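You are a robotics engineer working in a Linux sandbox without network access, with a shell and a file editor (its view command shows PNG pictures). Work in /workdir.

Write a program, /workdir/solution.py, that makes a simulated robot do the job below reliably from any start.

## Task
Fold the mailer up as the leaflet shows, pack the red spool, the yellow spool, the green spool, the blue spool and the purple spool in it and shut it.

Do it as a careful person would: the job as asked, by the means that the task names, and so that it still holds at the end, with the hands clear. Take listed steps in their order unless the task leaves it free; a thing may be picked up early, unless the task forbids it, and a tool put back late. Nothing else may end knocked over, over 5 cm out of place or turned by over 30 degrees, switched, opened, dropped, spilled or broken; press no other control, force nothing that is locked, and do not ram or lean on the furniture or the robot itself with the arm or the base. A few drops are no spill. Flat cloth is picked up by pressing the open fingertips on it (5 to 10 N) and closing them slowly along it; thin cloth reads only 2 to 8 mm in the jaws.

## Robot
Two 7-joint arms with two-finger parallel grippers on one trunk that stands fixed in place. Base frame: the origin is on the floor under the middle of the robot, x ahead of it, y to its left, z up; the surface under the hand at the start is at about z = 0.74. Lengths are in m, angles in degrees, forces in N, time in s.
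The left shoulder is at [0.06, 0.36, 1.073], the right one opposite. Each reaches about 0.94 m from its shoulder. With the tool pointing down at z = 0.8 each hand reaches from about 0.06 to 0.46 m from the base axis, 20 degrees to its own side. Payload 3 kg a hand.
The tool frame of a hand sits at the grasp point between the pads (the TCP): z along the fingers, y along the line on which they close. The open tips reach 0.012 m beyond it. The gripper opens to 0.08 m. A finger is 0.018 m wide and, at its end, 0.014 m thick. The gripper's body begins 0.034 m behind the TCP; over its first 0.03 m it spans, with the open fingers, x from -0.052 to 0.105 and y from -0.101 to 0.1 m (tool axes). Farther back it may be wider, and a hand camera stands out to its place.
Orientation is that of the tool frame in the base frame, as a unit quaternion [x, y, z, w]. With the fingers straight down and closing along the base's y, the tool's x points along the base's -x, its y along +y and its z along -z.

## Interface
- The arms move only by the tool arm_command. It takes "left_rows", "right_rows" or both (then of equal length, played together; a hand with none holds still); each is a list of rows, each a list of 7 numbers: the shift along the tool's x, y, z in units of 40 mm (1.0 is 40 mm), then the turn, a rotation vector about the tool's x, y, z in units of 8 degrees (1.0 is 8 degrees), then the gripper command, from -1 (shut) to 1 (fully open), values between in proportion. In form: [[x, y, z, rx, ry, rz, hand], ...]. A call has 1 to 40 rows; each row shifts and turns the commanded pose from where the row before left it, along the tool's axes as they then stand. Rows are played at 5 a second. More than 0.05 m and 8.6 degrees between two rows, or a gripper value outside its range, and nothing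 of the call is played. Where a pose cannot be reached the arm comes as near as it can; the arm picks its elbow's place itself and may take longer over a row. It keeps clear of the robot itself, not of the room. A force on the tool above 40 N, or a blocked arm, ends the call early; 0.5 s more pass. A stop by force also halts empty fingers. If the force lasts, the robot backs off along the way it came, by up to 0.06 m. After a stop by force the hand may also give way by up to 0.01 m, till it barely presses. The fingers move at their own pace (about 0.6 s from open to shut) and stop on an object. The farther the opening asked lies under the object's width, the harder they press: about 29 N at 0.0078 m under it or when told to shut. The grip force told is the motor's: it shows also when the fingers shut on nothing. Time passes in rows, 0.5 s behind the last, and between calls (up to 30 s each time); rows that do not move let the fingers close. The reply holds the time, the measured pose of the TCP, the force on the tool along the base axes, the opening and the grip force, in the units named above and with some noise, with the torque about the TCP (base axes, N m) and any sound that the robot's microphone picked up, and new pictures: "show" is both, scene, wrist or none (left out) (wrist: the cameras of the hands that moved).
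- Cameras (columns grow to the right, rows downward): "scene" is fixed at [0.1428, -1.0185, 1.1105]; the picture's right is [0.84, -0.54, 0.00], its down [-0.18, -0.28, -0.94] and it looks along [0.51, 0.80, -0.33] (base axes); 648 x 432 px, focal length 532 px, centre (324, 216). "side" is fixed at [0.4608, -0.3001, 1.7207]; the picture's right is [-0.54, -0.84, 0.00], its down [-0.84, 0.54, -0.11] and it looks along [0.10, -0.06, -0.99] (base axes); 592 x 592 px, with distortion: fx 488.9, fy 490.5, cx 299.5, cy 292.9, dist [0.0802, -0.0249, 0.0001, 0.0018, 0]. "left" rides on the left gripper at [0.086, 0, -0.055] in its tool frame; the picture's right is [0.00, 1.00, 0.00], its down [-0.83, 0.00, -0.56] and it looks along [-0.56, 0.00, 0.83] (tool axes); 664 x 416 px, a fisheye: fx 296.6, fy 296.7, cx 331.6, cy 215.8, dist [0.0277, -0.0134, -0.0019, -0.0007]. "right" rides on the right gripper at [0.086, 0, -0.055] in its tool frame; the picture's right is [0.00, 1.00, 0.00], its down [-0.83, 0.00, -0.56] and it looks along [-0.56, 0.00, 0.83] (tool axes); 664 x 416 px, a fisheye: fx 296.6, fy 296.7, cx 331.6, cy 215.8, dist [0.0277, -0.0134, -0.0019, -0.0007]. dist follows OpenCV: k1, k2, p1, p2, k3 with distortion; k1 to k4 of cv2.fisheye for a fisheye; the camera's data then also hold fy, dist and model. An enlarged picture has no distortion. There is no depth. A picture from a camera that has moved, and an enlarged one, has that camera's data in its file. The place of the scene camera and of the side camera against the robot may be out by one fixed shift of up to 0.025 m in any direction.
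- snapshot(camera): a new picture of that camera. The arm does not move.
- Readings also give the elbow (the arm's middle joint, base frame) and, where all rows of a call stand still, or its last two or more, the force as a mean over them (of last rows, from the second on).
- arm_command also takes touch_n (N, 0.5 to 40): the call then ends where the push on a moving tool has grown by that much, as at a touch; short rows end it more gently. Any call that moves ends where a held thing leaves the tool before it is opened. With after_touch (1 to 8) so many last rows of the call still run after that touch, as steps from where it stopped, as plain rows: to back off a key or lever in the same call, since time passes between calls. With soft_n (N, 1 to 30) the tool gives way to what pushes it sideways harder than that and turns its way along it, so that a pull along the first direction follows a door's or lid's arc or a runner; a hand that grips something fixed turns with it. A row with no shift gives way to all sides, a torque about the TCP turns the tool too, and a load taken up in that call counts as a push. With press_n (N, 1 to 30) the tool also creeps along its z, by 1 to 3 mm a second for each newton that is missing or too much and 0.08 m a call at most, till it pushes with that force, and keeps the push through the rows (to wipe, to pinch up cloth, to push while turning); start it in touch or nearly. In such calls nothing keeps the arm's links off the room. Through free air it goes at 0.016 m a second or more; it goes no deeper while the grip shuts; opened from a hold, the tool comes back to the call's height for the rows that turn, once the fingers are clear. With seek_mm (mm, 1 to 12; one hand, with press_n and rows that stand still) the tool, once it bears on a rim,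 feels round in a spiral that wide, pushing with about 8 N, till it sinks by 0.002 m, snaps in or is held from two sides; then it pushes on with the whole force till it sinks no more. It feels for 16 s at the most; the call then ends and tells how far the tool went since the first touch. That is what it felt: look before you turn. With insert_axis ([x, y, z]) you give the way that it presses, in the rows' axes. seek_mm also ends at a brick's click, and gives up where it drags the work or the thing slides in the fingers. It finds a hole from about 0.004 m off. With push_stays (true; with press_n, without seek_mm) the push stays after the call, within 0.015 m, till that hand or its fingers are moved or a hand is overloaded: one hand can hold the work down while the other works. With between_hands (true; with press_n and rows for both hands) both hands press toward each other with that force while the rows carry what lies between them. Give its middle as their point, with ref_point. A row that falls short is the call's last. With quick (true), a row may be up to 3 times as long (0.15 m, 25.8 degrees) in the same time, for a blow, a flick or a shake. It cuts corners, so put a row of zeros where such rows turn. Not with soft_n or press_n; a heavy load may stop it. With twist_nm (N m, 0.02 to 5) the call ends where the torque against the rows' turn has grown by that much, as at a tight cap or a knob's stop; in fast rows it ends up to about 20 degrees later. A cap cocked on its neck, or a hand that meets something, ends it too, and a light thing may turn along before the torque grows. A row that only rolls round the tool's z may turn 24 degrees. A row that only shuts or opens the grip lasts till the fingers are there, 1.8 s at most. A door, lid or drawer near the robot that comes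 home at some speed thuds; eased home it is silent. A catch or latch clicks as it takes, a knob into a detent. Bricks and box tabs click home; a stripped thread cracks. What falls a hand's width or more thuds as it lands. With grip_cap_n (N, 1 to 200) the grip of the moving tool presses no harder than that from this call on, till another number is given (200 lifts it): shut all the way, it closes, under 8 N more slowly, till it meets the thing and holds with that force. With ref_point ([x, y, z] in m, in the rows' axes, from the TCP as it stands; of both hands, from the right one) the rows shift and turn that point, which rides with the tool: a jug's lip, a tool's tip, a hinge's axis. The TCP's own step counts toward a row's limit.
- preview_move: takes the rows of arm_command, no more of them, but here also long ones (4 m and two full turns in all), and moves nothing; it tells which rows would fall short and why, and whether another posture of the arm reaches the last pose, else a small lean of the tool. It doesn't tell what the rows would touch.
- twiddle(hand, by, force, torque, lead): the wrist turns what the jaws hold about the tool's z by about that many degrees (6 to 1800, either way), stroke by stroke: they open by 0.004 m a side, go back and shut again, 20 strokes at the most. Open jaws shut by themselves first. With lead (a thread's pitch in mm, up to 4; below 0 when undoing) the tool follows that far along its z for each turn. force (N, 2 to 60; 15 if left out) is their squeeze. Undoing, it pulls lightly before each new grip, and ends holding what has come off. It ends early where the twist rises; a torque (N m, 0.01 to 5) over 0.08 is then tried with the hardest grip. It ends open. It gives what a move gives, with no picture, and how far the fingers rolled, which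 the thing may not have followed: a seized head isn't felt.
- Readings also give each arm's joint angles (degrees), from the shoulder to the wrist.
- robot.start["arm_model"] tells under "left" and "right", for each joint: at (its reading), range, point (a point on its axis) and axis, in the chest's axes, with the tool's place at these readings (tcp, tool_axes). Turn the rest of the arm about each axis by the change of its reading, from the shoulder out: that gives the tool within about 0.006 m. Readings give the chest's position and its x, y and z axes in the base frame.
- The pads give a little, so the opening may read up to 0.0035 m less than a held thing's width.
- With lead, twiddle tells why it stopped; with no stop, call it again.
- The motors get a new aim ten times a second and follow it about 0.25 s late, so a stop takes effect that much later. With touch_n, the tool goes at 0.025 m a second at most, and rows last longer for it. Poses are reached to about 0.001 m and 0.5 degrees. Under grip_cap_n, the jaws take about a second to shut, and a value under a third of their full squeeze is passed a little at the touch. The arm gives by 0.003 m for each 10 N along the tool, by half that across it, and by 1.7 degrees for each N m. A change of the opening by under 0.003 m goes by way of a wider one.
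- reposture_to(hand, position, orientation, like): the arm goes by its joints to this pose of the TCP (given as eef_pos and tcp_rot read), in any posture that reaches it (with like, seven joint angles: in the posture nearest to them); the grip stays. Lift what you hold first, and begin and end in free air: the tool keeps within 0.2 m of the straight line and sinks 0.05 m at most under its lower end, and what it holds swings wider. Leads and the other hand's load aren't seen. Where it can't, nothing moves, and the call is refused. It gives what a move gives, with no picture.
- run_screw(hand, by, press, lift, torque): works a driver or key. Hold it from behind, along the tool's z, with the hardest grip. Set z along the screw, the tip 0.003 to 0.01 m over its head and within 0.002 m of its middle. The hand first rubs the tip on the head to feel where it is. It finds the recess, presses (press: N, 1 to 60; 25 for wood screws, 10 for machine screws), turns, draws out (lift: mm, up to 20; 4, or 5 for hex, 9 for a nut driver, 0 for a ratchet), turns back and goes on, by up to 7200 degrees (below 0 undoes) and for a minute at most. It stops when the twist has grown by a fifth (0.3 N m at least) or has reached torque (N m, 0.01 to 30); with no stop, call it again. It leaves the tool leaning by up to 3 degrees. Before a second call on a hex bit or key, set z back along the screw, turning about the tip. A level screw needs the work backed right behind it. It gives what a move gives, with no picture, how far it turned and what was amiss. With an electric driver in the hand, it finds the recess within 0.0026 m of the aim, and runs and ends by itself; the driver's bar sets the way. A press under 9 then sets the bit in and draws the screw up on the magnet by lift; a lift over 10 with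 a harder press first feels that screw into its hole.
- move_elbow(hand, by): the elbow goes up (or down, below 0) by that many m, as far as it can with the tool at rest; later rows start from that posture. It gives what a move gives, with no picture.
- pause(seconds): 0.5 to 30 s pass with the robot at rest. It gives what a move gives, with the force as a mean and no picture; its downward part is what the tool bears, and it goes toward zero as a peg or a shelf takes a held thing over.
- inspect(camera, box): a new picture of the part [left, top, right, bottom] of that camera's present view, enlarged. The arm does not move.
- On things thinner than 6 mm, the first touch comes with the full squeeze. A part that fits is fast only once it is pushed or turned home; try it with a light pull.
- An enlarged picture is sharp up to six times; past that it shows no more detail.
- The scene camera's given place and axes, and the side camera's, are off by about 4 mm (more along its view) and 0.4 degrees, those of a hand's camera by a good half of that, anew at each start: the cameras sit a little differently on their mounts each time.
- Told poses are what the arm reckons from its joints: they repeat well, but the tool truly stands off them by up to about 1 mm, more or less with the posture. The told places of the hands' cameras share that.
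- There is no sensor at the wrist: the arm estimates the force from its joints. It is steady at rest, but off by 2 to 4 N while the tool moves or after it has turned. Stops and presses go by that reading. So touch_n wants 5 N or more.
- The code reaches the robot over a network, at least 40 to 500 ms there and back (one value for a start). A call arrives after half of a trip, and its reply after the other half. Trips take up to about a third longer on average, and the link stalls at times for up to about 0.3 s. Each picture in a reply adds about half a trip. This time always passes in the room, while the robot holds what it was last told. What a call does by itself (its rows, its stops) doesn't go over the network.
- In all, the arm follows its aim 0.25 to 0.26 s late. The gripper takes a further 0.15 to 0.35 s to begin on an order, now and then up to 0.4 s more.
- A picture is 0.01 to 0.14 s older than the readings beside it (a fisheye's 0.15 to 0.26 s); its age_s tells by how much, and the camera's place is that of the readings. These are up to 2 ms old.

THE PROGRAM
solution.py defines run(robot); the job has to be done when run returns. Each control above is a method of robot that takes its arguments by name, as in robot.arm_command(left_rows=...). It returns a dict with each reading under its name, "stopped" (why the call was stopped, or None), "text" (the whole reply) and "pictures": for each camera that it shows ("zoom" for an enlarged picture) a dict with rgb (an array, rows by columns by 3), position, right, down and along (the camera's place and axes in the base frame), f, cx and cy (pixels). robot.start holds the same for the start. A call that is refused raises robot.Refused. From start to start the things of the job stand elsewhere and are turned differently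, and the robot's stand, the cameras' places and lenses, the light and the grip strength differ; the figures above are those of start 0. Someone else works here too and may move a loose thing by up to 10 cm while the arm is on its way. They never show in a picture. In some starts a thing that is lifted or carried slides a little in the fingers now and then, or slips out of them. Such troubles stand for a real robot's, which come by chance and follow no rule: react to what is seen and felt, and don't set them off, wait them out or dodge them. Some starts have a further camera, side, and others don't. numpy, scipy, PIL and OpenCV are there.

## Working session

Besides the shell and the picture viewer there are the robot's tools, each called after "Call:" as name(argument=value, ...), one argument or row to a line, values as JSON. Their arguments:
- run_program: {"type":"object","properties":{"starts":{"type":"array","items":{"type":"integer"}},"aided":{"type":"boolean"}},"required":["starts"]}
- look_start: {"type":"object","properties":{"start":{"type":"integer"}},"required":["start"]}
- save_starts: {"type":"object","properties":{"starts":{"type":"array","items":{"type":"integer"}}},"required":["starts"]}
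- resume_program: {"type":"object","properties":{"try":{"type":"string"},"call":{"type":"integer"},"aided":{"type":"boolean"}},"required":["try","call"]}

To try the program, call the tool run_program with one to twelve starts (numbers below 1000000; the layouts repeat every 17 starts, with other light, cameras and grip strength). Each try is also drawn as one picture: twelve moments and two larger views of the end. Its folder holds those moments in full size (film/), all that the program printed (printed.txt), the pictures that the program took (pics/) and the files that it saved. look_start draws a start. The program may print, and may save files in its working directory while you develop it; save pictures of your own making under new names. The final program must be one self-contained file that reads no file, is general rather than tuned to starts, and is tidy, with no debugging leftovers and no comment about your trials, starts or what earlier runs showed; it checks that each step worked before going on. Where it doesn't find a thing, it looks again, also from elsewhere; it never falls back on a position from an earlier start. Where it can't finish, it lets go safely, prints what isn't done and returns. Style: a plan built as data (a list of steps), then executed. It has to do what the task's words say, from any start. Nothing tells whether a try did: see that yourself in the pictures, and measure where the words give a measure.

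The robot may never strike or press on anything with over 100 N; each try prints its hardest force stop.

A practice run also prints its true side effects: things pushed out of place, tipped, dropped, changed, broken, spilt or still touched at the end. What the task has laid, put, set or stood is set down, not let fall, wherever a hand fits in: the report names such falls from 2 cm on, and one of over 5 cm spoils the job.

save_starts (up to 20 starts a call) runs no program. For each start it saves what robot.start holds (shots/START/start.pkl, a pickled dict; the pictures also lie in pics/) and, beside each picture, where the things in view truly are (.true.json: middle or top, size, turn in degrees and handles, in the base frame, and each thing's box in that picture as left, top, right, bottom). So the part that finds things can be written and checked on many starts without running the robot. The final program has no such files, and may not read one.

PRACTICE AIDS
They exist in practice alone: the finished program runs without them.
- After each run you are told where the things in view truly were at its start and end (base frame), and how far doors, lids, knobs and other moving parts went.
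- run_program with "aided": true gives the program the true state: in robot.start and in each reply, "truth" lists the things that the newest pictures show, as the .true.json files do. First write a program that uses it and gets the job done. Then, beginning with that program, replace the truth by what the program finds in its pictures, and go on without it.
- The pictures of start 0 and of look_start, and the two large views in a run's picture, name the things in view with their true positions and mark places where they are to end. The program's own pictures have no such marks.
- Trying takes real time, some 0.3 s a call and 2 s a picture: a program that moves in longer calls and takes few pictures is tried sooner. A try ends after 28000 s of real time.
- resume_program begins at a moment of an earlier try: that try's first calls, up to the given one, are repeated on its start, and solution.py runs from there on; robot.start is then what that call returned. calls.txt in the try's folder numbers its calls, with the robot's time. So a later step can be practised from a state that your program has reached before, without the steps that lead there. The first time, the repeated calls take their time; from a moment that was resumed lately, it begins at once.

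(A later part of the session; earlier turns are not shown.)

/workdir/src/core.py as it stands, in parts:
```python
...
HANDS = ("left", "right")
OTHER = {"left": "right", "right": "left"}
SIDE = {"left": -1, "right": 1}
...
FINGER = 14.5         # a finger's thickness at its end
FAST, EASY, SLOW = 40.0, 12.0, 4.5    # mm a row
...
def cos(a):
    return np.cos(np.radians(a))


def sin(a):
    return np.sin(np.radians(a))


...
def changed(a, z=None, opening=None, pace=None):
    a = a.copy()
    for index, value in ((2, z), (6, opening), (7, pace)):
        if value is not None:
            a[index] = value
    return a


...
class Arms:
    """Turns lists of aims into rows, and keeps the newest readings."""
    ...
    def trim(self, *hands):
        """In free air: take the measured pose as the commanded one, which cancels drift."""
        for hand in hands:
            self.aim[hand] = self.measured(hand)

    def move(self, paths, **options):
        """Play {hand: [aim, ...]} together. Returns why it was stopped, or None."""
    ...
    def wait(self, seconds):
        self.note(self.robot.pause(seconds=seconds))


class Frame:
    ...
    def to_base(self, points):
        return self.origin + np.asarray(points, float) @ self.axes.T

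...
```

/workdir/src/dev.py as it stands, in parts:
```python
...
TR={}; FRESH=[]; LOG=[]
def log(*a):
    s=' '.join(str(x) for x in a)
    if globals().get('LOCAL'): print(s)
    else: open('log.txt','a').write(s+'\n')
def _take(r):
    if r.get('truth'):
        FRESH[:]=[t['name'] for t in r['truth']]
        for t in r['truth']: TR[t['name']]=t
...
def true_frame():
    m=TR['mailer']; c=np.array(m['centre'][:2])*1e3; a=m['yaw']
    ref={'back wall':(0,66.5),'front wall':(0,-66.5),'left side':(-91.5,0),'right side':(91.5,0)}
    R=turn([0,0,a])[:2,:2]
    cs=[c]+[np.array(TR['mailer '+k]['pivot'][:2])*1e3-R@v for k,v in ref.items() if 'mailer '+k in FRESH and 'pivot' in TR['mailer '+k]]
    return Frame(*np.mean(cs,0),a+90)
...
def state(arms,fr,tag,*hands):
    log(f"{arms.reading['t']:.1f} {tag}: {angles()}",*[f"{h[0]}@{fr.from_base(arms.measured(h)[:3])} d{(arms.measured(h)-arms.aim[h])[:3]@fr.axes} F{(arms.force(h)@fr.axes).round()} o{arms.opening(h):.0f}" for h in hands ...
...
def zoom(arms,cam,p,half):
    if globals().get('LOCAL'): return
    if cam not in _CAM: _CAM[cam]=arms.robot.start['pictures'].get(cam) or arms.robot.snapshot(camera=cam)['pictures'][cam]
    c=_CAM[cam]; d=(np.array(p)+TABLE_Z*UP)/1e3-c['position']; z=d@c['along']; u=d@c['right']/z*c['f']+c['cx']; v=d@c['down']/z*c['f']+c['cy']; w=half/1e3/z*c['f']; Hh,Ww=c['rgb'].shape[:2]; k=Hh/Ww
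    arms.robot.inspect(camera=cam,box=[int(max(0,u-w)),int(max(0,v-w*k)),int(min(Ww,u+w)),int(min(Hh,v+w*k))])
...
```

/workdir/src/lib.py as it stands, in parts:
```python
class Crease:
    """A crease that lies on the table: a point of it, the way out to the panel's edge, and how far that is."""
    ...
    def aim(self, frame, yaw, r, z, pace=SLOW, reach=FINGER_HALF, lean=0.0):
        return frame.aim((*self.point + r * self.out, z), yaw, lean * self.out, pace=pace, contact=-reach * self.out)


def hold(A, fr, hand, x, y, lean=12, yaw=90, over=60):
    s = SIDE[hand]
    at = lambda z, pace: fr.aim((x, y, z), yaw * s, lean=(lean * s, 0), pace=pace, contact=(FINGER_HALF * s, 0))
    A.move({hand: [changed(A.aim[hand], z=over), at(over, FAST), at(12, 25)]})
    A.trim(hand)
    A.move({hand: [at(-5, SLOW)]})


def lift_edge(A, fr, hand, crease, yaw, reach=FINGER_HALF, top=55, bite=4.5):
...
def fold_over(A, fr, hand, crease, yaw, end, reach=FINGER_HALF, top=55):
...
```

```bash
cd /workdir && ./lg
```

```text
167.7 (-20, 35): fw=91 iw=55 lbe=91 lfe=94 ls=86 rfe=94 rs=86 wt=66 |481,-204,1 y-90 t0 r@[0.1 -59.1 35.6] d[0.1 0.4 0.6] F[-0 0 3] o50
169.1 (-23, 25): fw=87 iw=52 lbe=91 lfe=89 ls=88 rfe=89 rs=88 wt=82 |478,-204,1 y-90 t0 r@[0.6 -61.8 25 ] d[0.6 0.7 0 ] F[2 -0 4] o50
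170.2 (-26, 17): fw=71 iw=34 lbe=91 lfe=86 ls=83 rfe=85 rs=81 wt=60 |469,-204,1 y-90 t0 r@[0.1 -66 15.8] d[0.1 -0.5 -1.2] F[-0 -2 -0] o50
171.6 o36: fw=64 iw=37 lbe=91 lfe=84 ls=82 rfe=83 rs=80 wt=61 |472,-204,1 y-90 t0 r@[0.2 -63.1 16.3] d[0.2 -0.1 -0.7] F[2 -1 -1] o37
0.9
173.4 o26: fw=59 iw=48 lbe=91 lfe=82 ls=81 rfe=82 rs=81 wt=57 |477,-203,2 y-90 t0 r@[0 -63.4 14.7] d[0 -0.4 -2.3] F[2 -0 -2] o29
15.5
175.2 o18: fw=56 iw=61 lbe=91 lfe=82 ls=81 rfe=82 rs=81 wt=46 |480,-204,5 y-90 t1 r@[0.1 -63.4 15 ] d[0.1 -0.4 -2 ] F[1 -0 1] o27
23.3
176.6 o12: fw=58 iw=73 lbe=91 lfe=82 ls=81 rfe=82 rs=81 wt=36 |481,-204,7 y-90 t3 r@[0.1 -63.4 14.9] d[0.1 -0.4 -2.1] F[0 -1 -0] o26
24.7
178.0 o7: fw=58 iw=74 lbe=91 lfe=82 ls=82 rfe=82 rs=82 wt=35 |481,-204,8 y-90 t3 r@[0.1 -63.4 14.9] d[0.1 -0.4 -2.1] F[-0 -1 -0] o25
24.3
180.5 open: fw=55 iw=56 lbe=91 ls=80 rfe=80 rs=80 wt=49 |481,-203,1 y-89 t0 r@[0 -63.3 15.4] d[0 -0.3 -1.6] F[0 -2 0] o30
```

```bash
cd /workdir && cat > e12.py <<'E'
def main(robot):
    A=Arms(robot); _take(robot.start); fr=true_frame(); h='right'
    back=lambda y,z,o,pace=SLOW:fr.aim((0,y+o/2,z),90,opening=o,pace=pace)
    for p in ((-73,49,38),(-72,40,38),(-68.5,28,38),(-68,21,29),(-68,16,20),(-68,15,14),(-68,15,10),(-66,15,6)):
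        A.move({h:[back(*p)]*2}); state(A,fr,str(p),h); log(A.reading['right_finger_force'])
    zoom(A,'scene',fr.to_base((60,-55,40)),50)
    A.move({h:[fr.aim((0,-63,17),90,opening=26)]*3}); state(A,fr,f'open',h)
E
./mk e12.py
```

```text
(no output)
```

Call:
resume_program(
  try="020_start9",
  call=59,
  aided=true,
)

```text
start 9: the program ran to its end; ended at 176 s after 11 calls; force stops 0; side effects: sample box inner is still touched; sample box back is still touched; picture: runs/024_start9/film.png
truly, at the start (base frame, m): mailer middle [0.538, -0.371, 0.741], turned -69.0 degrees; red spool middle [0.544, -0.568, 0.751], turned -3.0 degrees; mailer inside top [0.539, -0.371, 0.743], turned -69.0 degrees; yellow spool middle [0.657, -0.544, 0.751], turned -110.0 degrees; green spool middle [0.42, -0.554, 0.751], turned 93.0 degrees; blue spool middle [0.515, -0.116, 0.751], turned 23.0 degrees; purple spool middle [0.619, -0.074, 0.751], turned -94.0 degrees; mailer right front ear middle [0.492, -0.51, 0.741], turned to -0.0 degrees (shut 90.0, open 0.0); mailer inner wall middle [0.406, -0.421, 0.741], turned to 0.0 degrees (shut 90.0, open 0.0); mailer wall top middle [0.43, -0.412, 0.741], turned to -0.0 degrees (shut 90.0, open 0.0); mailer left back ear middle [0.581, -0.233, 0.741], turned to 0.0 degrees (shut 90.0, open 0.0); mailer left side middle [0.497, -0.264, 0.741], turned to 0.0 degrees (shut 90.0, open 0.0); mailer front wall middle [0.454, -0.403, 0.741], turned to -0.0 degrees (shut 90.0, open 0.0); mailer right side middle [0.578, -0.478, 0.741], turned to 0.0 degrees (shut 90.0, open 0.0); mailer left lid wing middle [0.666, -0.212, 0.741], turned to 0.0 degrees (shut 90.0, open 0.0); mailer left front ear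 middle [0.412, -0.297, 0.741], turned to -0.0 degrees (shut 90.0, open 0.0)
truly, at the end (base frame, m): mailer middle [0.48, -0.204, 0.741], turned -90.0 degrees; red spool middle [0.544, -0.568, 0.751], turned -3.0 degrees; mailer inside top [0.481, -0.204, 0.743], turned -90.0 degrees; yellow spool middle [0.657, -0.544, 0.751], turned -110.0 degrees; green spool middle [0.42, -0.554, 0.751], turned 93.0 degrees; blue spool middle [0.45, 0.081, 0.751], turned 23.0 degrees; purple spool middle [0.559, 0.08, 0.751], turned -94.0 degrees; mailer front wall middle [0.412, -0.204, 0.764], turned to 88.3 degrees (shut 90.0, open 0.0); mailer inner wall middle [0.426, -0.204, 0.767], turned to 82.6 degrees (shut 90.0, open 0.0); mailer wall top middle [0.415, -0.204, 0.787], turned to 79.9 degrees (shut 90.0, open 0.0); mailer left back ear middle [0.543, -0.138, 0.765], turned to 91.3 degrees (shut 90.0, open 0.0); mailer left front ear middle [0.416, -0.14, 0.765], turned to 89.5 degrees (shut 90.0, open 0.0); mailer right front ear middle [0.416, -0.267, 0.765], turned to 89.4 degrees (shut 90.0, open 0.0); mailer back wall middle [0.569, -0.204, 0.741], turned to -0.0 degrees (shut 90.0, open 0.0); mailer left lid wing middle [0.656, -0.101, 0.742], turned to 0.2 degrees (shut 90.0, open 0.0); mailer left side middle [0.48, -0.112, 0.764], turned to 88.5 degrees (shut 90.0, open 0.0)
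truly, parts that move: mailer right front ear turns from 90 (shut) to 0 (open) degrees: -0 at the start, -0 to 95.2 on the way, 89.4 at the end; mailer inner wall turns from 90 (shut) to 0 (open) degrees: 0 at the start, 0 to 88.2 on the way, 82.6 at the end; mailer wall top turns from 90 (shut) to 0 (open) degrees: -0 at the start, -0 to 96.8 on the way, 79.9 at the end; mailer left back ear turns from 90 (shut) to 0 (open) degrees: 0 at the start, 0 to 91.3 on the way, 91.3 at the end; mailer left side turns from 90 (shut) to 0 (open) degrees: 0 at the start, 0 to 90 on the way, 88.5 at the end; mailer front wall turns from 90 (shut) to 0 (open) degrees: -0 at the start, -0 to 90.8 on the way, 88.3 at the end; mailer right side turns from 90 (shut) to 0 (open) degrees: 0 at the start, 0 to 0 on the way, 0 at the end; mailer left lid wing turns from 90 (shut) to 0 (open) degrees: 0 at the start, 0 to 0.2 on the way, 0.2 at the end
```

```bash
cd /workdir && ./lg
```

```text
163.2 (-73, 49, 38): fw=90 iw=40 lbe=91 lfe=95 ls=84 rfe=94 wt=58 |481,-204,1 y-90 t0 r@[0 -53.6 48.6] d[0 0.4 -0.4] F[2 -2 2] o38
0.1
164.7 (-72, 40, 38): fw=91 iw=49 lbe=91 lfe=95 ls=86 rfe=95 wt=62 |481,-204,1 y-90 t0 r@[0.1 -53.1 40.9] d[0.1 -0.1 0.9] F[-1 -1 6] o38
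0.1
166.3 (-68.5, 28, 38): fw=91 iw=50 lbe=91 lfe=94 ls=88 rfe=94 wt=77 |481,-204,1 y-90 t0 r@[-0.5 -49.1 28 ] d[-0.5 0.4 0 ] F[1 -0 2] o38
0.4
167.7 (-68, 21, 29): fw=90 iw=52 lbe=91 lfe=90 ls=90 rfe=91 wt=92 |481,-204,1 y-90 t0 r@[-0.2 -53.2 21.1] d[-0.2 0.3 0.1] F[-0 0 2] o29
2.7
169.6 (-68, 16, 20): fw=90 iw=60 lbe=91 lfe=90 ls=90 rfe=90 wt=97 |481,-204,1 y-90 t0 r@[0.5 -56.8 17.2] d[0.5 1.2 1.2] F[3 1 6] o22
8.9
170.8 (-68, 15, 14): fw=89 iw=69 lbe=91 lfe=90 ls=89 rfe=90 wt=92 |481,-204,1 y-90 t0 r@[0.5 -58.4 17 ] d[0.5 2.6 2 ] F[-0 4 10] o20
23.1
172.5 (-68, 15, 10): fw=89 iw=80 lbe=91 lfe=90 ls=89 rfe=90 wt=84 |480,-204,1 y-90 t0 r@[0.2 -60.4 17.3] d[0.2 2.6 2.3] F[1 5 6] o18
26.0
173.7 (-66, 15, 6): fw=89 iw=85 lbe=91 lfe=90 ls=89 rfe=90 wt=81 |480,-204,1 y-90 t0 r@[0.1 -60.8 17.4] d[0.1 2.2 2.4] F[1 3 7] o17
23.0
176.0 open: fw=88 iw=83 lbe=91 lfe=90 ls=88 rfe=89 wt=80 |480,-204,1 y-90 t0 r@[-0.3 -62.4 15.8] d[-0.3 0.6 -1.2] F[0 -1 -0] o26
```

```bash
cd /workdir && cat > e12.py <<'E'
def main(robot):
    A=Arms(robot); _take(robot.start); fr=true_frame(); h='right'
    back=lambda y,z,o,pace=SLOW:fr.aim((0,y+o/2,z),90,opening=o,pace=pace)
    A.move({h:[back(*p) for p in ((-73,49,38),(-72,40,38),(-68.5,28,38),(-68,21,29),(-68,12,29))]}); state(A,fr,'down',h)
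    for p in ((-68,9,22),(-66,9.5,6),(-66,9.5,6),(-71,7,26),(-66,7.5,6),(-66,8,6)):
        A.move({h:[back(*p)]*3}); state(A,fr,str(p),h); log(A.reading['right_finger_force'])
    zoom(A,'scene',fr.to_base((60,-55,40)),50)
    A.move({h:[fr.aim((0,-63,9),90,opening=30)]*3}); state(A,fr,f'open',h)
E
./mk e12.py
```

```text
(no output)
```

Call:
resume_program(
  try="020_start9",
  call=59,
  aided=true,
)

```text
start 9: the program ran to its end; ended at 177 s after 10 calls; force stops 0; side effects: sample box back is still touched; picture: runs/025_start9/film.png
truly, at the start (base frame, m): mailer middle [0.538, -0.371, 0.741], turned -69.0 degrees; red spool middle [0.544, -0.568, 0.751], turned -3.0 degrees; mailer inside top [0.539, -0.371, 0.743], turned -69.0 degrees; yellow spool middle [0.657, -0.544, 0.751], turned -110.0 degrees; green spool middle [0.42, -0.554, 0.751], turned 93.0 degrees; blue spool middle [0.515, -0.116, 0.751], turned 23.0 degrees; purple spool middle [0.619, -0.074, 0.751], turned -94.0 degrees; mailer right front ear middle [0.492, -0.51, 0.741], turned to -0.0 degrees (shut 90.0, open 0.0); mailer inner wall middle [0.406, -0.421, 0.741], turned to 0.0 degrees (shut 90.0, open 0.0); mailer wall top middle [0.43, -0.412, 0.741], turned to -0.0 degrees (shut 90.0, open 0.0); mailer left back ear middle [0.581, -0.233, 0.741], turned to 0.0 degrees (shut 90.0, open 0.0); mailer left side middle [0.497, -0.264, 0.741], turned to 0.0 degrees (shut 90.0, open 0.0); mailer front wall middle [0.454, -0.403, 0.741], turned to -0.0 degrees (shut 90.0, open 0.0); mailer right side middle [0.578, -0.478, 0.741], turned to 0.0 degrees (shut 90.0, open 0.0); mailer left lid wing middle [0.666, -0.212, 0.741], turned to 0.0 degrees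 (shut 90.0, open 0.0); mailer left front ear middle [0.412, -0.297, 0.741], turned to -0.0 degrees (shut 90.0, open 0.0)
truly, at the end (base frame, m): mailer middle [0.481, -0.205, 0.742], turned -90.0 degrees; red spool middle [0.544, -0.568, 0.751], turned -3.0 degrees; mailer inside top [0.483, -0.205, 0.743], turned -90.0 degrees; yellow spool middle [0.657, -0.544, 0.751], turned -110.0 degrees; green spool middle [0.42, -0.554, 0.751], turned 93.0 degrees; blue spool middle [0.45, 0.081, 0.751], turned 23.0 degrees; purple spool middle [0.559, 0.08, 0.751], turned -94.0 degrees; mailer front wall middle [0.415, -0.205, 0.764], turned to 89.7 degrees (shut 90.0, open 0.0); mailer inner wall middle [0.422, -0.205, 0.766], turned to 106.6 degrees (shut 90.0, open 0.0); mailer wall top middle [0.418, -0.205, 0.788], turned to 72.0 degrees (shut 90.0, open 0.0); mailer left back ear middle [0.544, -0.138, 0.765], turned to 91.1 degrees (shut 90.0, open 0.0); mailer left front ear middle [0.418, -0.141, 0.765], turned to 89.6 degrees (shut 90.0, open 0.0); mailer right front ear middle [0.418, -0.268, 0.765], turned to 89.6 degrees (shut 90.0, open 0.0); mailer back wall middle [0.571, -0.205, 0.741], turned to -0.0 degrees (shut 90.0, open 0.0); mailer left lid wing middle [0.658, -0.102, 0.742], turned to 0.2 degrees (shut 90.0, open 0.0); mailer left side middle [0.482, -0.113, 0.764], turned to 88.4 degrees (shut 90.0, open 0.0)
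truly, parts that move: mailer right front ear turns from 90 (shut) to 0 (open) degrees: -0 at the start, -0 to 94.4 on the way, 89.6 at the end; mailer inner wall turns from 90 (shut) to 0 (open) degrees: 0 at the start, 0 to 109.7 on the way, 106.6 at the end; mailer wall top turns from 90 (shut) to 0 (open) degrees: -0 at the start, -0 to 97.8 on the way, 72 at the end; mailer left back ear turns from 90 (shut) to 0 (open) degrees: 0 at the start, 0 to 91.3 on the way, 91.1 at the end; mailer left side turns from 90 (shut) to 0 (open) degrees: 0 at the start, 0 to 90 on the way, 88.4 at the end; mailer front wall turns from 90 (shut) to 0 (open) degrees: -0 at the start, -0 to 90.8 on the way, 89.7 at the end; mailer right side turns from 90 (shut) to 0 (open) degrees: 0 at the start, 0 to 0 on the way, 0 at the end; mailer left lid wing turns from 90 (shut) to 0 (open) degrees: 0 at the start, 0 to 0.2 on the way, 0.2 at the end
```

```bash
cd /workdir && ./lg
```

```text
165.0 down: fw=90 iw=54 lbe=91 lfe=90 ls=90 rfe=90 wt=98 |481,-204,1 y-90 t0 r@[-0.2 -53.7 12.8] d[-0.2 -0.2 0.8] F[-0 -2 6] o28
167.1 (-68, 9, 22): fw=89 iw=62 lbe=91 lfe=90 ls=90 rfe=90 wt=96 |480,-204,1 y-90 t0 r@[0 -56.9 9.1] d[0 0.1 0.1] F[-1 0 5] o24
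13.0
168.9 (-66, 9.5, 6): fw=90 iw=110 lbe=91 lfe=90 ls=88 rfe=90 wt=70 |481,-204,1 y-90 t0 r@[0.1 -63.2 9.7] d[0.1 -0.2 0.2] F[1 -2 5] o9
29.0
170.2 (-66, 9.5, 6): fw=90 iw=109 lbe=91 lfe=90 ls=88 rfe=90 wt=71 |481,-204,1 y-90 t0 r@[0.1 -63.2 9.6] d[0.1 -0.2 0.1] F[2 -2 6] o9
15.1
171.8 (-71, 7, 26): fw=90 iw=108 lbe=91 lfe=90 ls=88 rfe=90 wt=70 |481,-204,1 y-90 t0 r@[0.3 -57.9 4.8] d[0.3 0.1 -2.2] F[1 -1 -2] o26
0.1
173.5 (-66, 7.5, 6): fw=90 iw=109 lbe=91 lfe=90 ls=88 rfe=90 wt=71 |482,-204,2 y-90 t0 r@[-0.1 -62.6 5.3] d[-0.1 0.4 -2.2] F[1 3 -2] o9
18.7
174.8 (-66, 8, 6): fw=90 iw=109 lbe=91 lfe=90 ls=88 rfe=90 wt=71 |481,-204,2 y-90 t0 r@[-0.1 -62.7 5.3] d[-0.1 0.3 -2.7] F[-0 2 -1] o9
19.0
177.1 open: fw=90 iw=107 lbe=91 lfe=90 ls=88 rfe=90 wt=72 |481,-205,2 y-90 t0 r@[0.4 -63.7 7 ] d[0.4 -0.7 -2 ] F[-0 0 -2] o30
```

```bash
cd /workdir
cat > e13.py <<'E'
def main(robot):
    A=Arms(robot); _take(robot.start); fr=true_frame(); h='right'
    back=lambda y,z,o,pace=SLOW:fr.aim((0,y+o/2,z),90,opening=o,pace=pace)
    A.move({h:[back(*p) for p in ((-73,49,38),(-72,40,38),(-68.5,28,38),(-68,21,29),(-68,12,29),(-68,9,22),(-68,9,22))]})
    A.move({h:[back(-66,9.5,6)]*4}); state(A,fr,'pinch',h)
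    A.move({h:[back(-78,9.5,30)]*2+[back(-78,60,30,FAST)]}); A.trim(h); fr=true_frame()
    A.move({h:[back(-63,60,0),back(-63,53,0)]}); state(A,fr,'over',h)
    for z in (46,42,38):
        A.move({h:[back(-63,z,0)]}); state(A,fr,f'seat{z}',h)
    A.move({h:[back(-63,60,0,EASY)],'left':[changed(A.aim['left'],z=60)]}); A.trim(*HANDS); state(A,fr,'seated',h); fr=true_frame()
    A.move({h:[fr.aim((150,100,60),90)]})
    for h in ('right','left'):
        s=SIDE[h]; c=Crease((87*s,185),(s,0),37.3)
        if h=='left': A.move({'left':[changed(A.aim['left'],z=60),fr.aim((-140,185,60),-90)]})
        hold(A,fr,OTHER[h],-s*62,185); fr=true_frame()
        lift_edge(A,fr,h,c,90*s); state(A,fr,'lift',h)
        if TR[f'mailer {h} lid wing']['now']<20: return
        fold_over(A,fr,h,c,90*s,170); state(A,fr,'over',h)
        A.wait(3)
        A.move({h:[c.aim(fr,90*s,30*cos(a),30*sin(a),EASY) for a in (150,120,100,80,60)]+[c.aim(fr,90*s,15,60,FAST)]}); state(A,fr,'rest',h)
    h='right'; c=Crease((45,235),(0,1),36)
    A.move({h:[changed(A.aim[h],z=60),fr.aim((60,280,60),90)]})
    hold(A,fr,'left',-62,185); fr=true_frame()
    lift_edge(A,fr,h,c,90,FINGER); state(A,fr,'lift',h)
    if TR[f'mailer lid flap']['now']<20: return
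    fold_over(A,fr,h,c,90,180,FINGER); state(A,fr,'over',h); A.wait(5)
    A.move({h:[c.aim(fr,90,30*cos(a),30*sin(a),EASY,FINGER) for a in (150,120,100,80,60)]+[c.aim(fr,90,15,60,FAST,FINGER)]}); state(A,fr,'rest',h)
    A.move({'left':[changed(A.aim['left'],z=70),fr.aim((-100,0,70),-60),fr.aim((-20,-70,70),0)]})
E
./mk e13.py
```

```text
(no output)
```

Call:
resume_program(
  try="020_start9",
  call=59,
  aided=true,
)

```text
start 9: the program ran to its end; ended at 178 s after 9 calls; force stops 0; side effects: sample box inner is still touched; picture: runs/026_start9/film.png
truly, at the start (base frame, m): mailer middle [0.538, -0.371, 0.741], turned -69.0 degrees; red spool middle [0.544, -0.568, 0.751], turned -3.0 degrees; mailer inside top [0.539, -0.371, 0.743], turned -69.0 degrees; yellow spool middle [0.657, -0.544, 0.751], turned -110.0 degrees; green spool middle [0.42, -0.554, 0.751], turned 93.0 degrees; blue spool middle [0.515, -0.116, 0.751], turned 23.0 degrees; purple spool middle [0.619, -0.074, 0.751], turned -94.0 degrees; mailer right front ear middle [0.492, -0.51, 0.741], turned to -0.0 degrees (shut 90.0, open 0.0); mailer inner wall middle [0.406, -0.421, 0.741], turned to 0.0 degrees (shut 90.0, open 0.0); mailer wall top middle [0.43, -0.412, 0.741], turned to -0.0 degrees (shut 90.0, open 0.0); mailer left back ear middle [0.581, -0.233, 0.741], turned to 0.0 degrees (shut 90.0, open 0.0); mailer left side middle [0.497, -0.264, 0.741], turned to 0.0 degrees (shut 90.0, open 0.0); mailer front wall middle [0.454, -0.403, 0.741], turned to -0.0 degrees (shut 90.0, open 0.0); mailer right side middle [0.578, -0.478, 0.741], turned to 0.0 degrees (shut 90.0, open 0.0); mailer left lid wing middle [0.666, -0.212, 0.741],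 turned to 0.0 degrees (shut 90.0, open 0.0); mailer left front ear middle [0.412, -0.297, 0.741], turned to -0.0 degrees (shut 90.0, open 0.0)
truly, at the end (base frame, m): mailer middle [0.525, -0.251, 0.742], turned -84.0 degrees; red spool middle [0.544, -0.568, 0.751], turned -3.0 degrees; mailer inside top [0.527, -0.25, 0.743], turned -84.0 degrees; yellow spool middle [0.657, -0.544, 0.751], turned -110.0 degrees; green spool middle [0.42, -0.554, 0.751], turned 93.0 degrees; blue spool middle [0.45, 0.081, 0.751], turned 23.0 degrees; purple spool middle [0.559, 0.08, 0.751], turned -94.0 degrees; mailer inner wall middle [0.454, -0.258, 0.791], turned to 51.7 degrees (shut 90.0, open 0.0); mailer wall top middle [0.432, -0.261, 0.78], turned to 57.0 degrees (shut 90.0, open 0.0); mailer left back ear middle [0.58, -0.174, 0.767], turned to 91.1 degrees (shut 90.0, open 0.0); mailer front wall middle [0.445, -0.259, 0.759], turned to 52.0 degrees (shut 90.0, open 0.0); mailer right front ear middle [0.466, -0.324, 0.768], turned to 83.3 degrees (shut 90.0, open 0.0); mailer left side middle [0.515, -0.156, 0.764], turned to 81.5 degrees (shut 90.0, open 0.0); mailer left front ear middle [0.451, -0.191, 0.768], turned to 82.7 degrees (shut 90.0, open 0.0); mailer right side middle [0.535, -0.345, 0.764], turned to 81.3 degrees (shut 90.0, open 0.0); mailer left lid wing middle [0.689, -0.128, 0.742], turned to 0.2 degrees (shut 90.0, open 0.0)
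truly, parts that move: mailer right front ear turns from 90 (shut) to 0 (open) degrees: -0 at the start, -0 to 94.4 on the way, 83.3 at the end; mailer inner wall turns from 90 (shut) to 0 (open) degrees: 0 at the start, 0 to 74.4 on the way, 51.7 at the end; mailer wall top turns from 90 (shut) to 0 (open) degrees: -0 at the start, -0 to 97 on the way, 57 at the end; mailer left back ear turns from 90 (shut) to 0 (open) degrees: 0 at the start, 0 to 91.3 on the way, 91.1 at the end; mailer left side turns from 90 (shut) to 0 (open) degrees: 0 at the start, 0 to 90.5 on the way, 81.5 at the end; mailer front wall turns from 90 (shut) to 0 (open) degrees: -0 at the start, -0 to 90.8 on the way, 52 at the end; mailer right side turns from 90 (shut) to 0 (open) degrees: 0 at the start, 0 to 81.3 on the way, 81.3 at the end; mailer left lid wing turns from 90 (shut) to 0 (open) degrees: 0 at the start, 0 to 0.2 on the way, 0.2 at the end
```

```bash
cd /workdir && ./lg; ./calls "" 32
```

```text
167.9 pinch: fw=89 iw=74 lbe=91 lfe=90 ls=89 rfe=90 wt=88 |480,-204,1 y-90 t0 r@[-0.7 -59 13.2] d[-0.7 4 3.7] F[-1 8 13] o20
171.8 over: fw=46 iw=55 lbe=91 lfe=79 ls=82 rfe=79 wt=56 |479,-202,1 y-91 t0 r@[0.5 -62 58 ] d[0.5 1 5 ] F[6 0 12] o0
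173.0 seat46: fw=45 iw=63 lbe=91 lfe=83 ls=87 rfe=83 wt=56 |479,-202,1 y-91 t0 r@[0.3 -60.5 52.6] d[0.3 2.5 6.6] F[4 2 18] o0
174.0 seat42: fw=44 iw=66 lbe=91 lfe=87 ls=90 rfe=87 wt=58 |478,-202,2 y-91 t0 r@[0.2 -59.9 49 ] d[0.2 3.1 7 ] F[4 4 20] o0
175.0 seat38: fw=45 iw=67 lbe=91 lfe=87 ls=90 rfe=87 wt=58 |478,-202,2 y-91 t0 r@[0.4 -59.5 48.6] d[0.4 3.5 10.6] F[4 2 29] o0
176.4 seated: fw=46 iw=52 lbe=91 lfe=79 ls=82 rfe=79 wt=58 |476,-202,2 y-91 t0 r@[-1 -63.3 59.4] d[0 0 0] F[-1 -2 2] o0
 TEXT right hand out of reach, approached as far as the arm can: row 3 (row 3: joint 5, 6 at its end (1 is at the shoulder); short by 0.025 m and 1.0 degrees)
TROUBLE reach [('run', 253), ('main', 269), ('move', 108), ('note', 230)]
/workdir/runs/026_start9
37 104.8;38 106.9;39 108.4;40 113.3;41 116.1 s pause;42 118.8;43 125.0;44 127.4;45 131.5;46 134.0;47 135.6;48 136.8;49 142.6;50 145.0;51 147.1;52 148.7;53 150.5;54 154.3;55 155.9;56 157.3;57 158.8;58 160.2;59 161.7;60 166.1;61 167.9;62 170.4;63 171.8;64 173.0;65 174.0;66 175.0;67 176.4;68 177.8;
```

```bash
cd /workdir && ls && cat mk && cat src/core.py
```

```text
calls
e1.py
e10.py
e11.py
e12.py
e13.py
e2.py
e3.py
e4.py
e5.py
e6.py
e7.py
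e8.py
e9.py
geo.py
lg
lib0.py
loc.py
mk
mont.py
ortho_all.py
pics
pr
runs
shots
sim.py
solution.py
src
start0
tab.py
tmp
#!/bin/sh
cd /workdir; cat src/core.py $(ls src/lib.py 2>/dev/null) src/dev.py $1 > solution.py; python3 -c "exec(open('solution.py').read())"
import numpy as np
import cv2
from scipy.spatial.transform import Rotation

# Lengths are in mm and angles in degrees. Heights are told from the table.
HANDS = ("left", "right")
OTHER = {"left": "right", "right": "left"}
SIDE = {"left": -1, "right": 1}
TABLE_Z = 740.0
TIP = 12.0            # the fingertips stand this far beyond the TCP
FINGER_HALF = 9.0     # half a finger's width
FINGER = 14.5         # a finger's thickness at its end
FAST, EASY, SLOW = 40.0, 12.0, 4.5    # mm a row
UP = np.array([0.0, 0.0, 1.0])


class Trouble(Exception):
    """A step could not be done."""


def cos(a):
    return np.cos(np.radians(a))


def sin(a):
    return np.sin(np.radians(a))


def wrap(a):
    return (a + 180) % 360 - 180


def turn(vector):
    return Rotation.from_rotvec(vector, degrees=True).as_matrix()


def tool_axes(yaw, lean):
    """Fingers down, turned by yaw from 'camera toward the robot', the wrist leaning along lean."""
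    return turn([-lean[1], lean[0], 0]) @ turn([0, 0, yaw]) @ np.diag([-1.0, 1.0, -1.0])


def aim(tip, yaw=0.0, lean=(0.0, 0.0), opening=0.0, pace=FAST):
    """An aim for a hand: the point between its fingertips, its yaw, lean and opening, and the pace."""
    return np.array([*tip, yaw, *lean, opening, pace], float)


def changed(a, z=None, opening=None, pace=None):
    a = a.copy()
    for index, value in ((2, z), (6, opening), (7, pace)):
        if value is not None:
            a[index] = value
    return a


def tcp_of(a):
    axes = tool_axes(a[3], a[4:6])
    return a[:3] - TIP * axes[:, 2], axes


class Arms:
    """Turns lists of aims into rows, and keeps the newest readings."""

    def __init__(self, robot):
        self.robot = robot
        self.reading = dict(robot.start)
        self.aim = {hand: aim([0, 0, 0], 55 * SIDE[hand], opening=self.opening(hand)) for hand in HANDS}
        self.trim(*HANDS)

    def note(self, reply):
        self.reading.update(reply)
        return reply

    def opening(self, hand):
        return 1000 * self.reading[hand + "_opening"]

    def force(self, hand):
        return np.array(self.reading[hand + "_wrist_force"])

    def measured(self, hand):
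        """Where the hand is, as an aim."""
        axes = Rotation.from_quat(self.reading[hand + "_tcp_rot"]).as_matrix()
        back = -axes[:, 2]
        flat = np.hypot(*back[:2])
        lean = back[:2] / max(flat, 1e-9) * np.degrees(np.arctan2(flat, back[2]))
        x = turn([lean[1], -lean[0], 0]) @ axes[:, 0]
        near = self.aim[hand][3]
        yaw = near + wrap(np.degrees(np.arctan2(-x[1], -x[0])) - near)
        tip = 1000 * np.array(self.reading[hand + "_eef_pos"]) + TIP * axes[:, 2] - TABLE_Z * UP
        return aim(tip, yaw, lean, self.aim[hand][6])

    def trim(self, *hands):
        """In free air: take the measured pose as the commanded one, which cancels drift."""
        for hand in hands:
            self.aim[hand] = self.measured(hand)

    def move(self, paths, **options):
        """Play {hand: [aim, ...]} together. Returns why it was stopped, or None."""
        tracks = {hand: [self.aim[hand]] for hand in paths}
        for i in range(max(map(len, paths.values()))):
            goals = {hand: path[min(i, len(path) - 1)] for hand, path in paths.items()}
            count = max(self.row_count(tracks[hand][-1], goals[hand]) for hand in paths)
            for hand in paths:
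                between = np.linspace(tracks[hand][-1], goals[hand], count + 1)[1:]
                tracks[hand] += [changed(a, opening=goals[hand][6]) for a in between]
        for first in range(0, len(tracks[hand]) - 1, 40):
            parts = {hand: track[first:first + 41] for hand, track in tracks.items()}
            rows = {hand + "_rows": self.rows(part) for hand, part in parts.items()}
            reply = self.note(self.robot.arm_command(**rows, **options))
            if reply["stopped"]:
                self.trim(*HANDS)
                return reply["stopped"]
            if "out of reach" in reply["text"]:
                self.trim(*parts)
                return "out of reach"
            for hand, part in parts.items():
                self.aim[hand] = changed(part[-1], pace=FAST)
        return None

    @staticmethod
    def row_count(a, b):
        return max(1, int(np.ceil(max(np.linalg.norm(b[:3] - a[:3]) / b[7], np.linalg.norm(b[3:6] - a[3:6]) / 7.6))))

    @staticmethod
    def rows(track):
        rows = []
        for a, b in zip(track, track[1:]):
            (p, axes), (q, next_axes) = tcp_of(a), tcp_of(b)
            twist = Rotation.from_matrix(axes.T @ next_axes).as_rotvec(degrees=True)
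            rows.append([float(v) for v in (*axes.T @ (q - p) / 40, *twist / 8, np.clip(b[6] / 40 - 1, -1, 1))])
        return rows

    def wait(self, seconds):
        self.note(self.robot.pause(seconds=seconds))


class Frame:
    """The mailer's own axes: from the middle of its floor, y toward the lid, x to the right."""

    def __init__(self, x, y, heading):
        self.pose = np.array([x, y, heading], float)
        self.heading = heading
        self.origin = np.array([x, y, 0.0])
        self.axes = turn([0, 0, heading - 90])

    def to_base(self, points):
        return self.origin + np.asarray(points, float) @ self.axes.T

    def from_base(self, points):
        return (points - self.origin) @ self.axes

    def aim(self, point, yaw, lean=(0, 0), opening=0.0, pace=FAST, contact=(0, 0)):
        """Aim that puts the fingertip's point contact (told for the upright hand) at point.

        The hand's camera stands toward the mailer's front at yaw 0, and to its right at yaw 90.
        """
        lean = self.axes[:2, :2] @ lean
        offset = turn([-lean[1], lean[0], 0]) @ self.axes @ [*contact, 0]
        return aim(self.to_base(point) - offset, self.heading + yaw, lean, opening, pace)
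```

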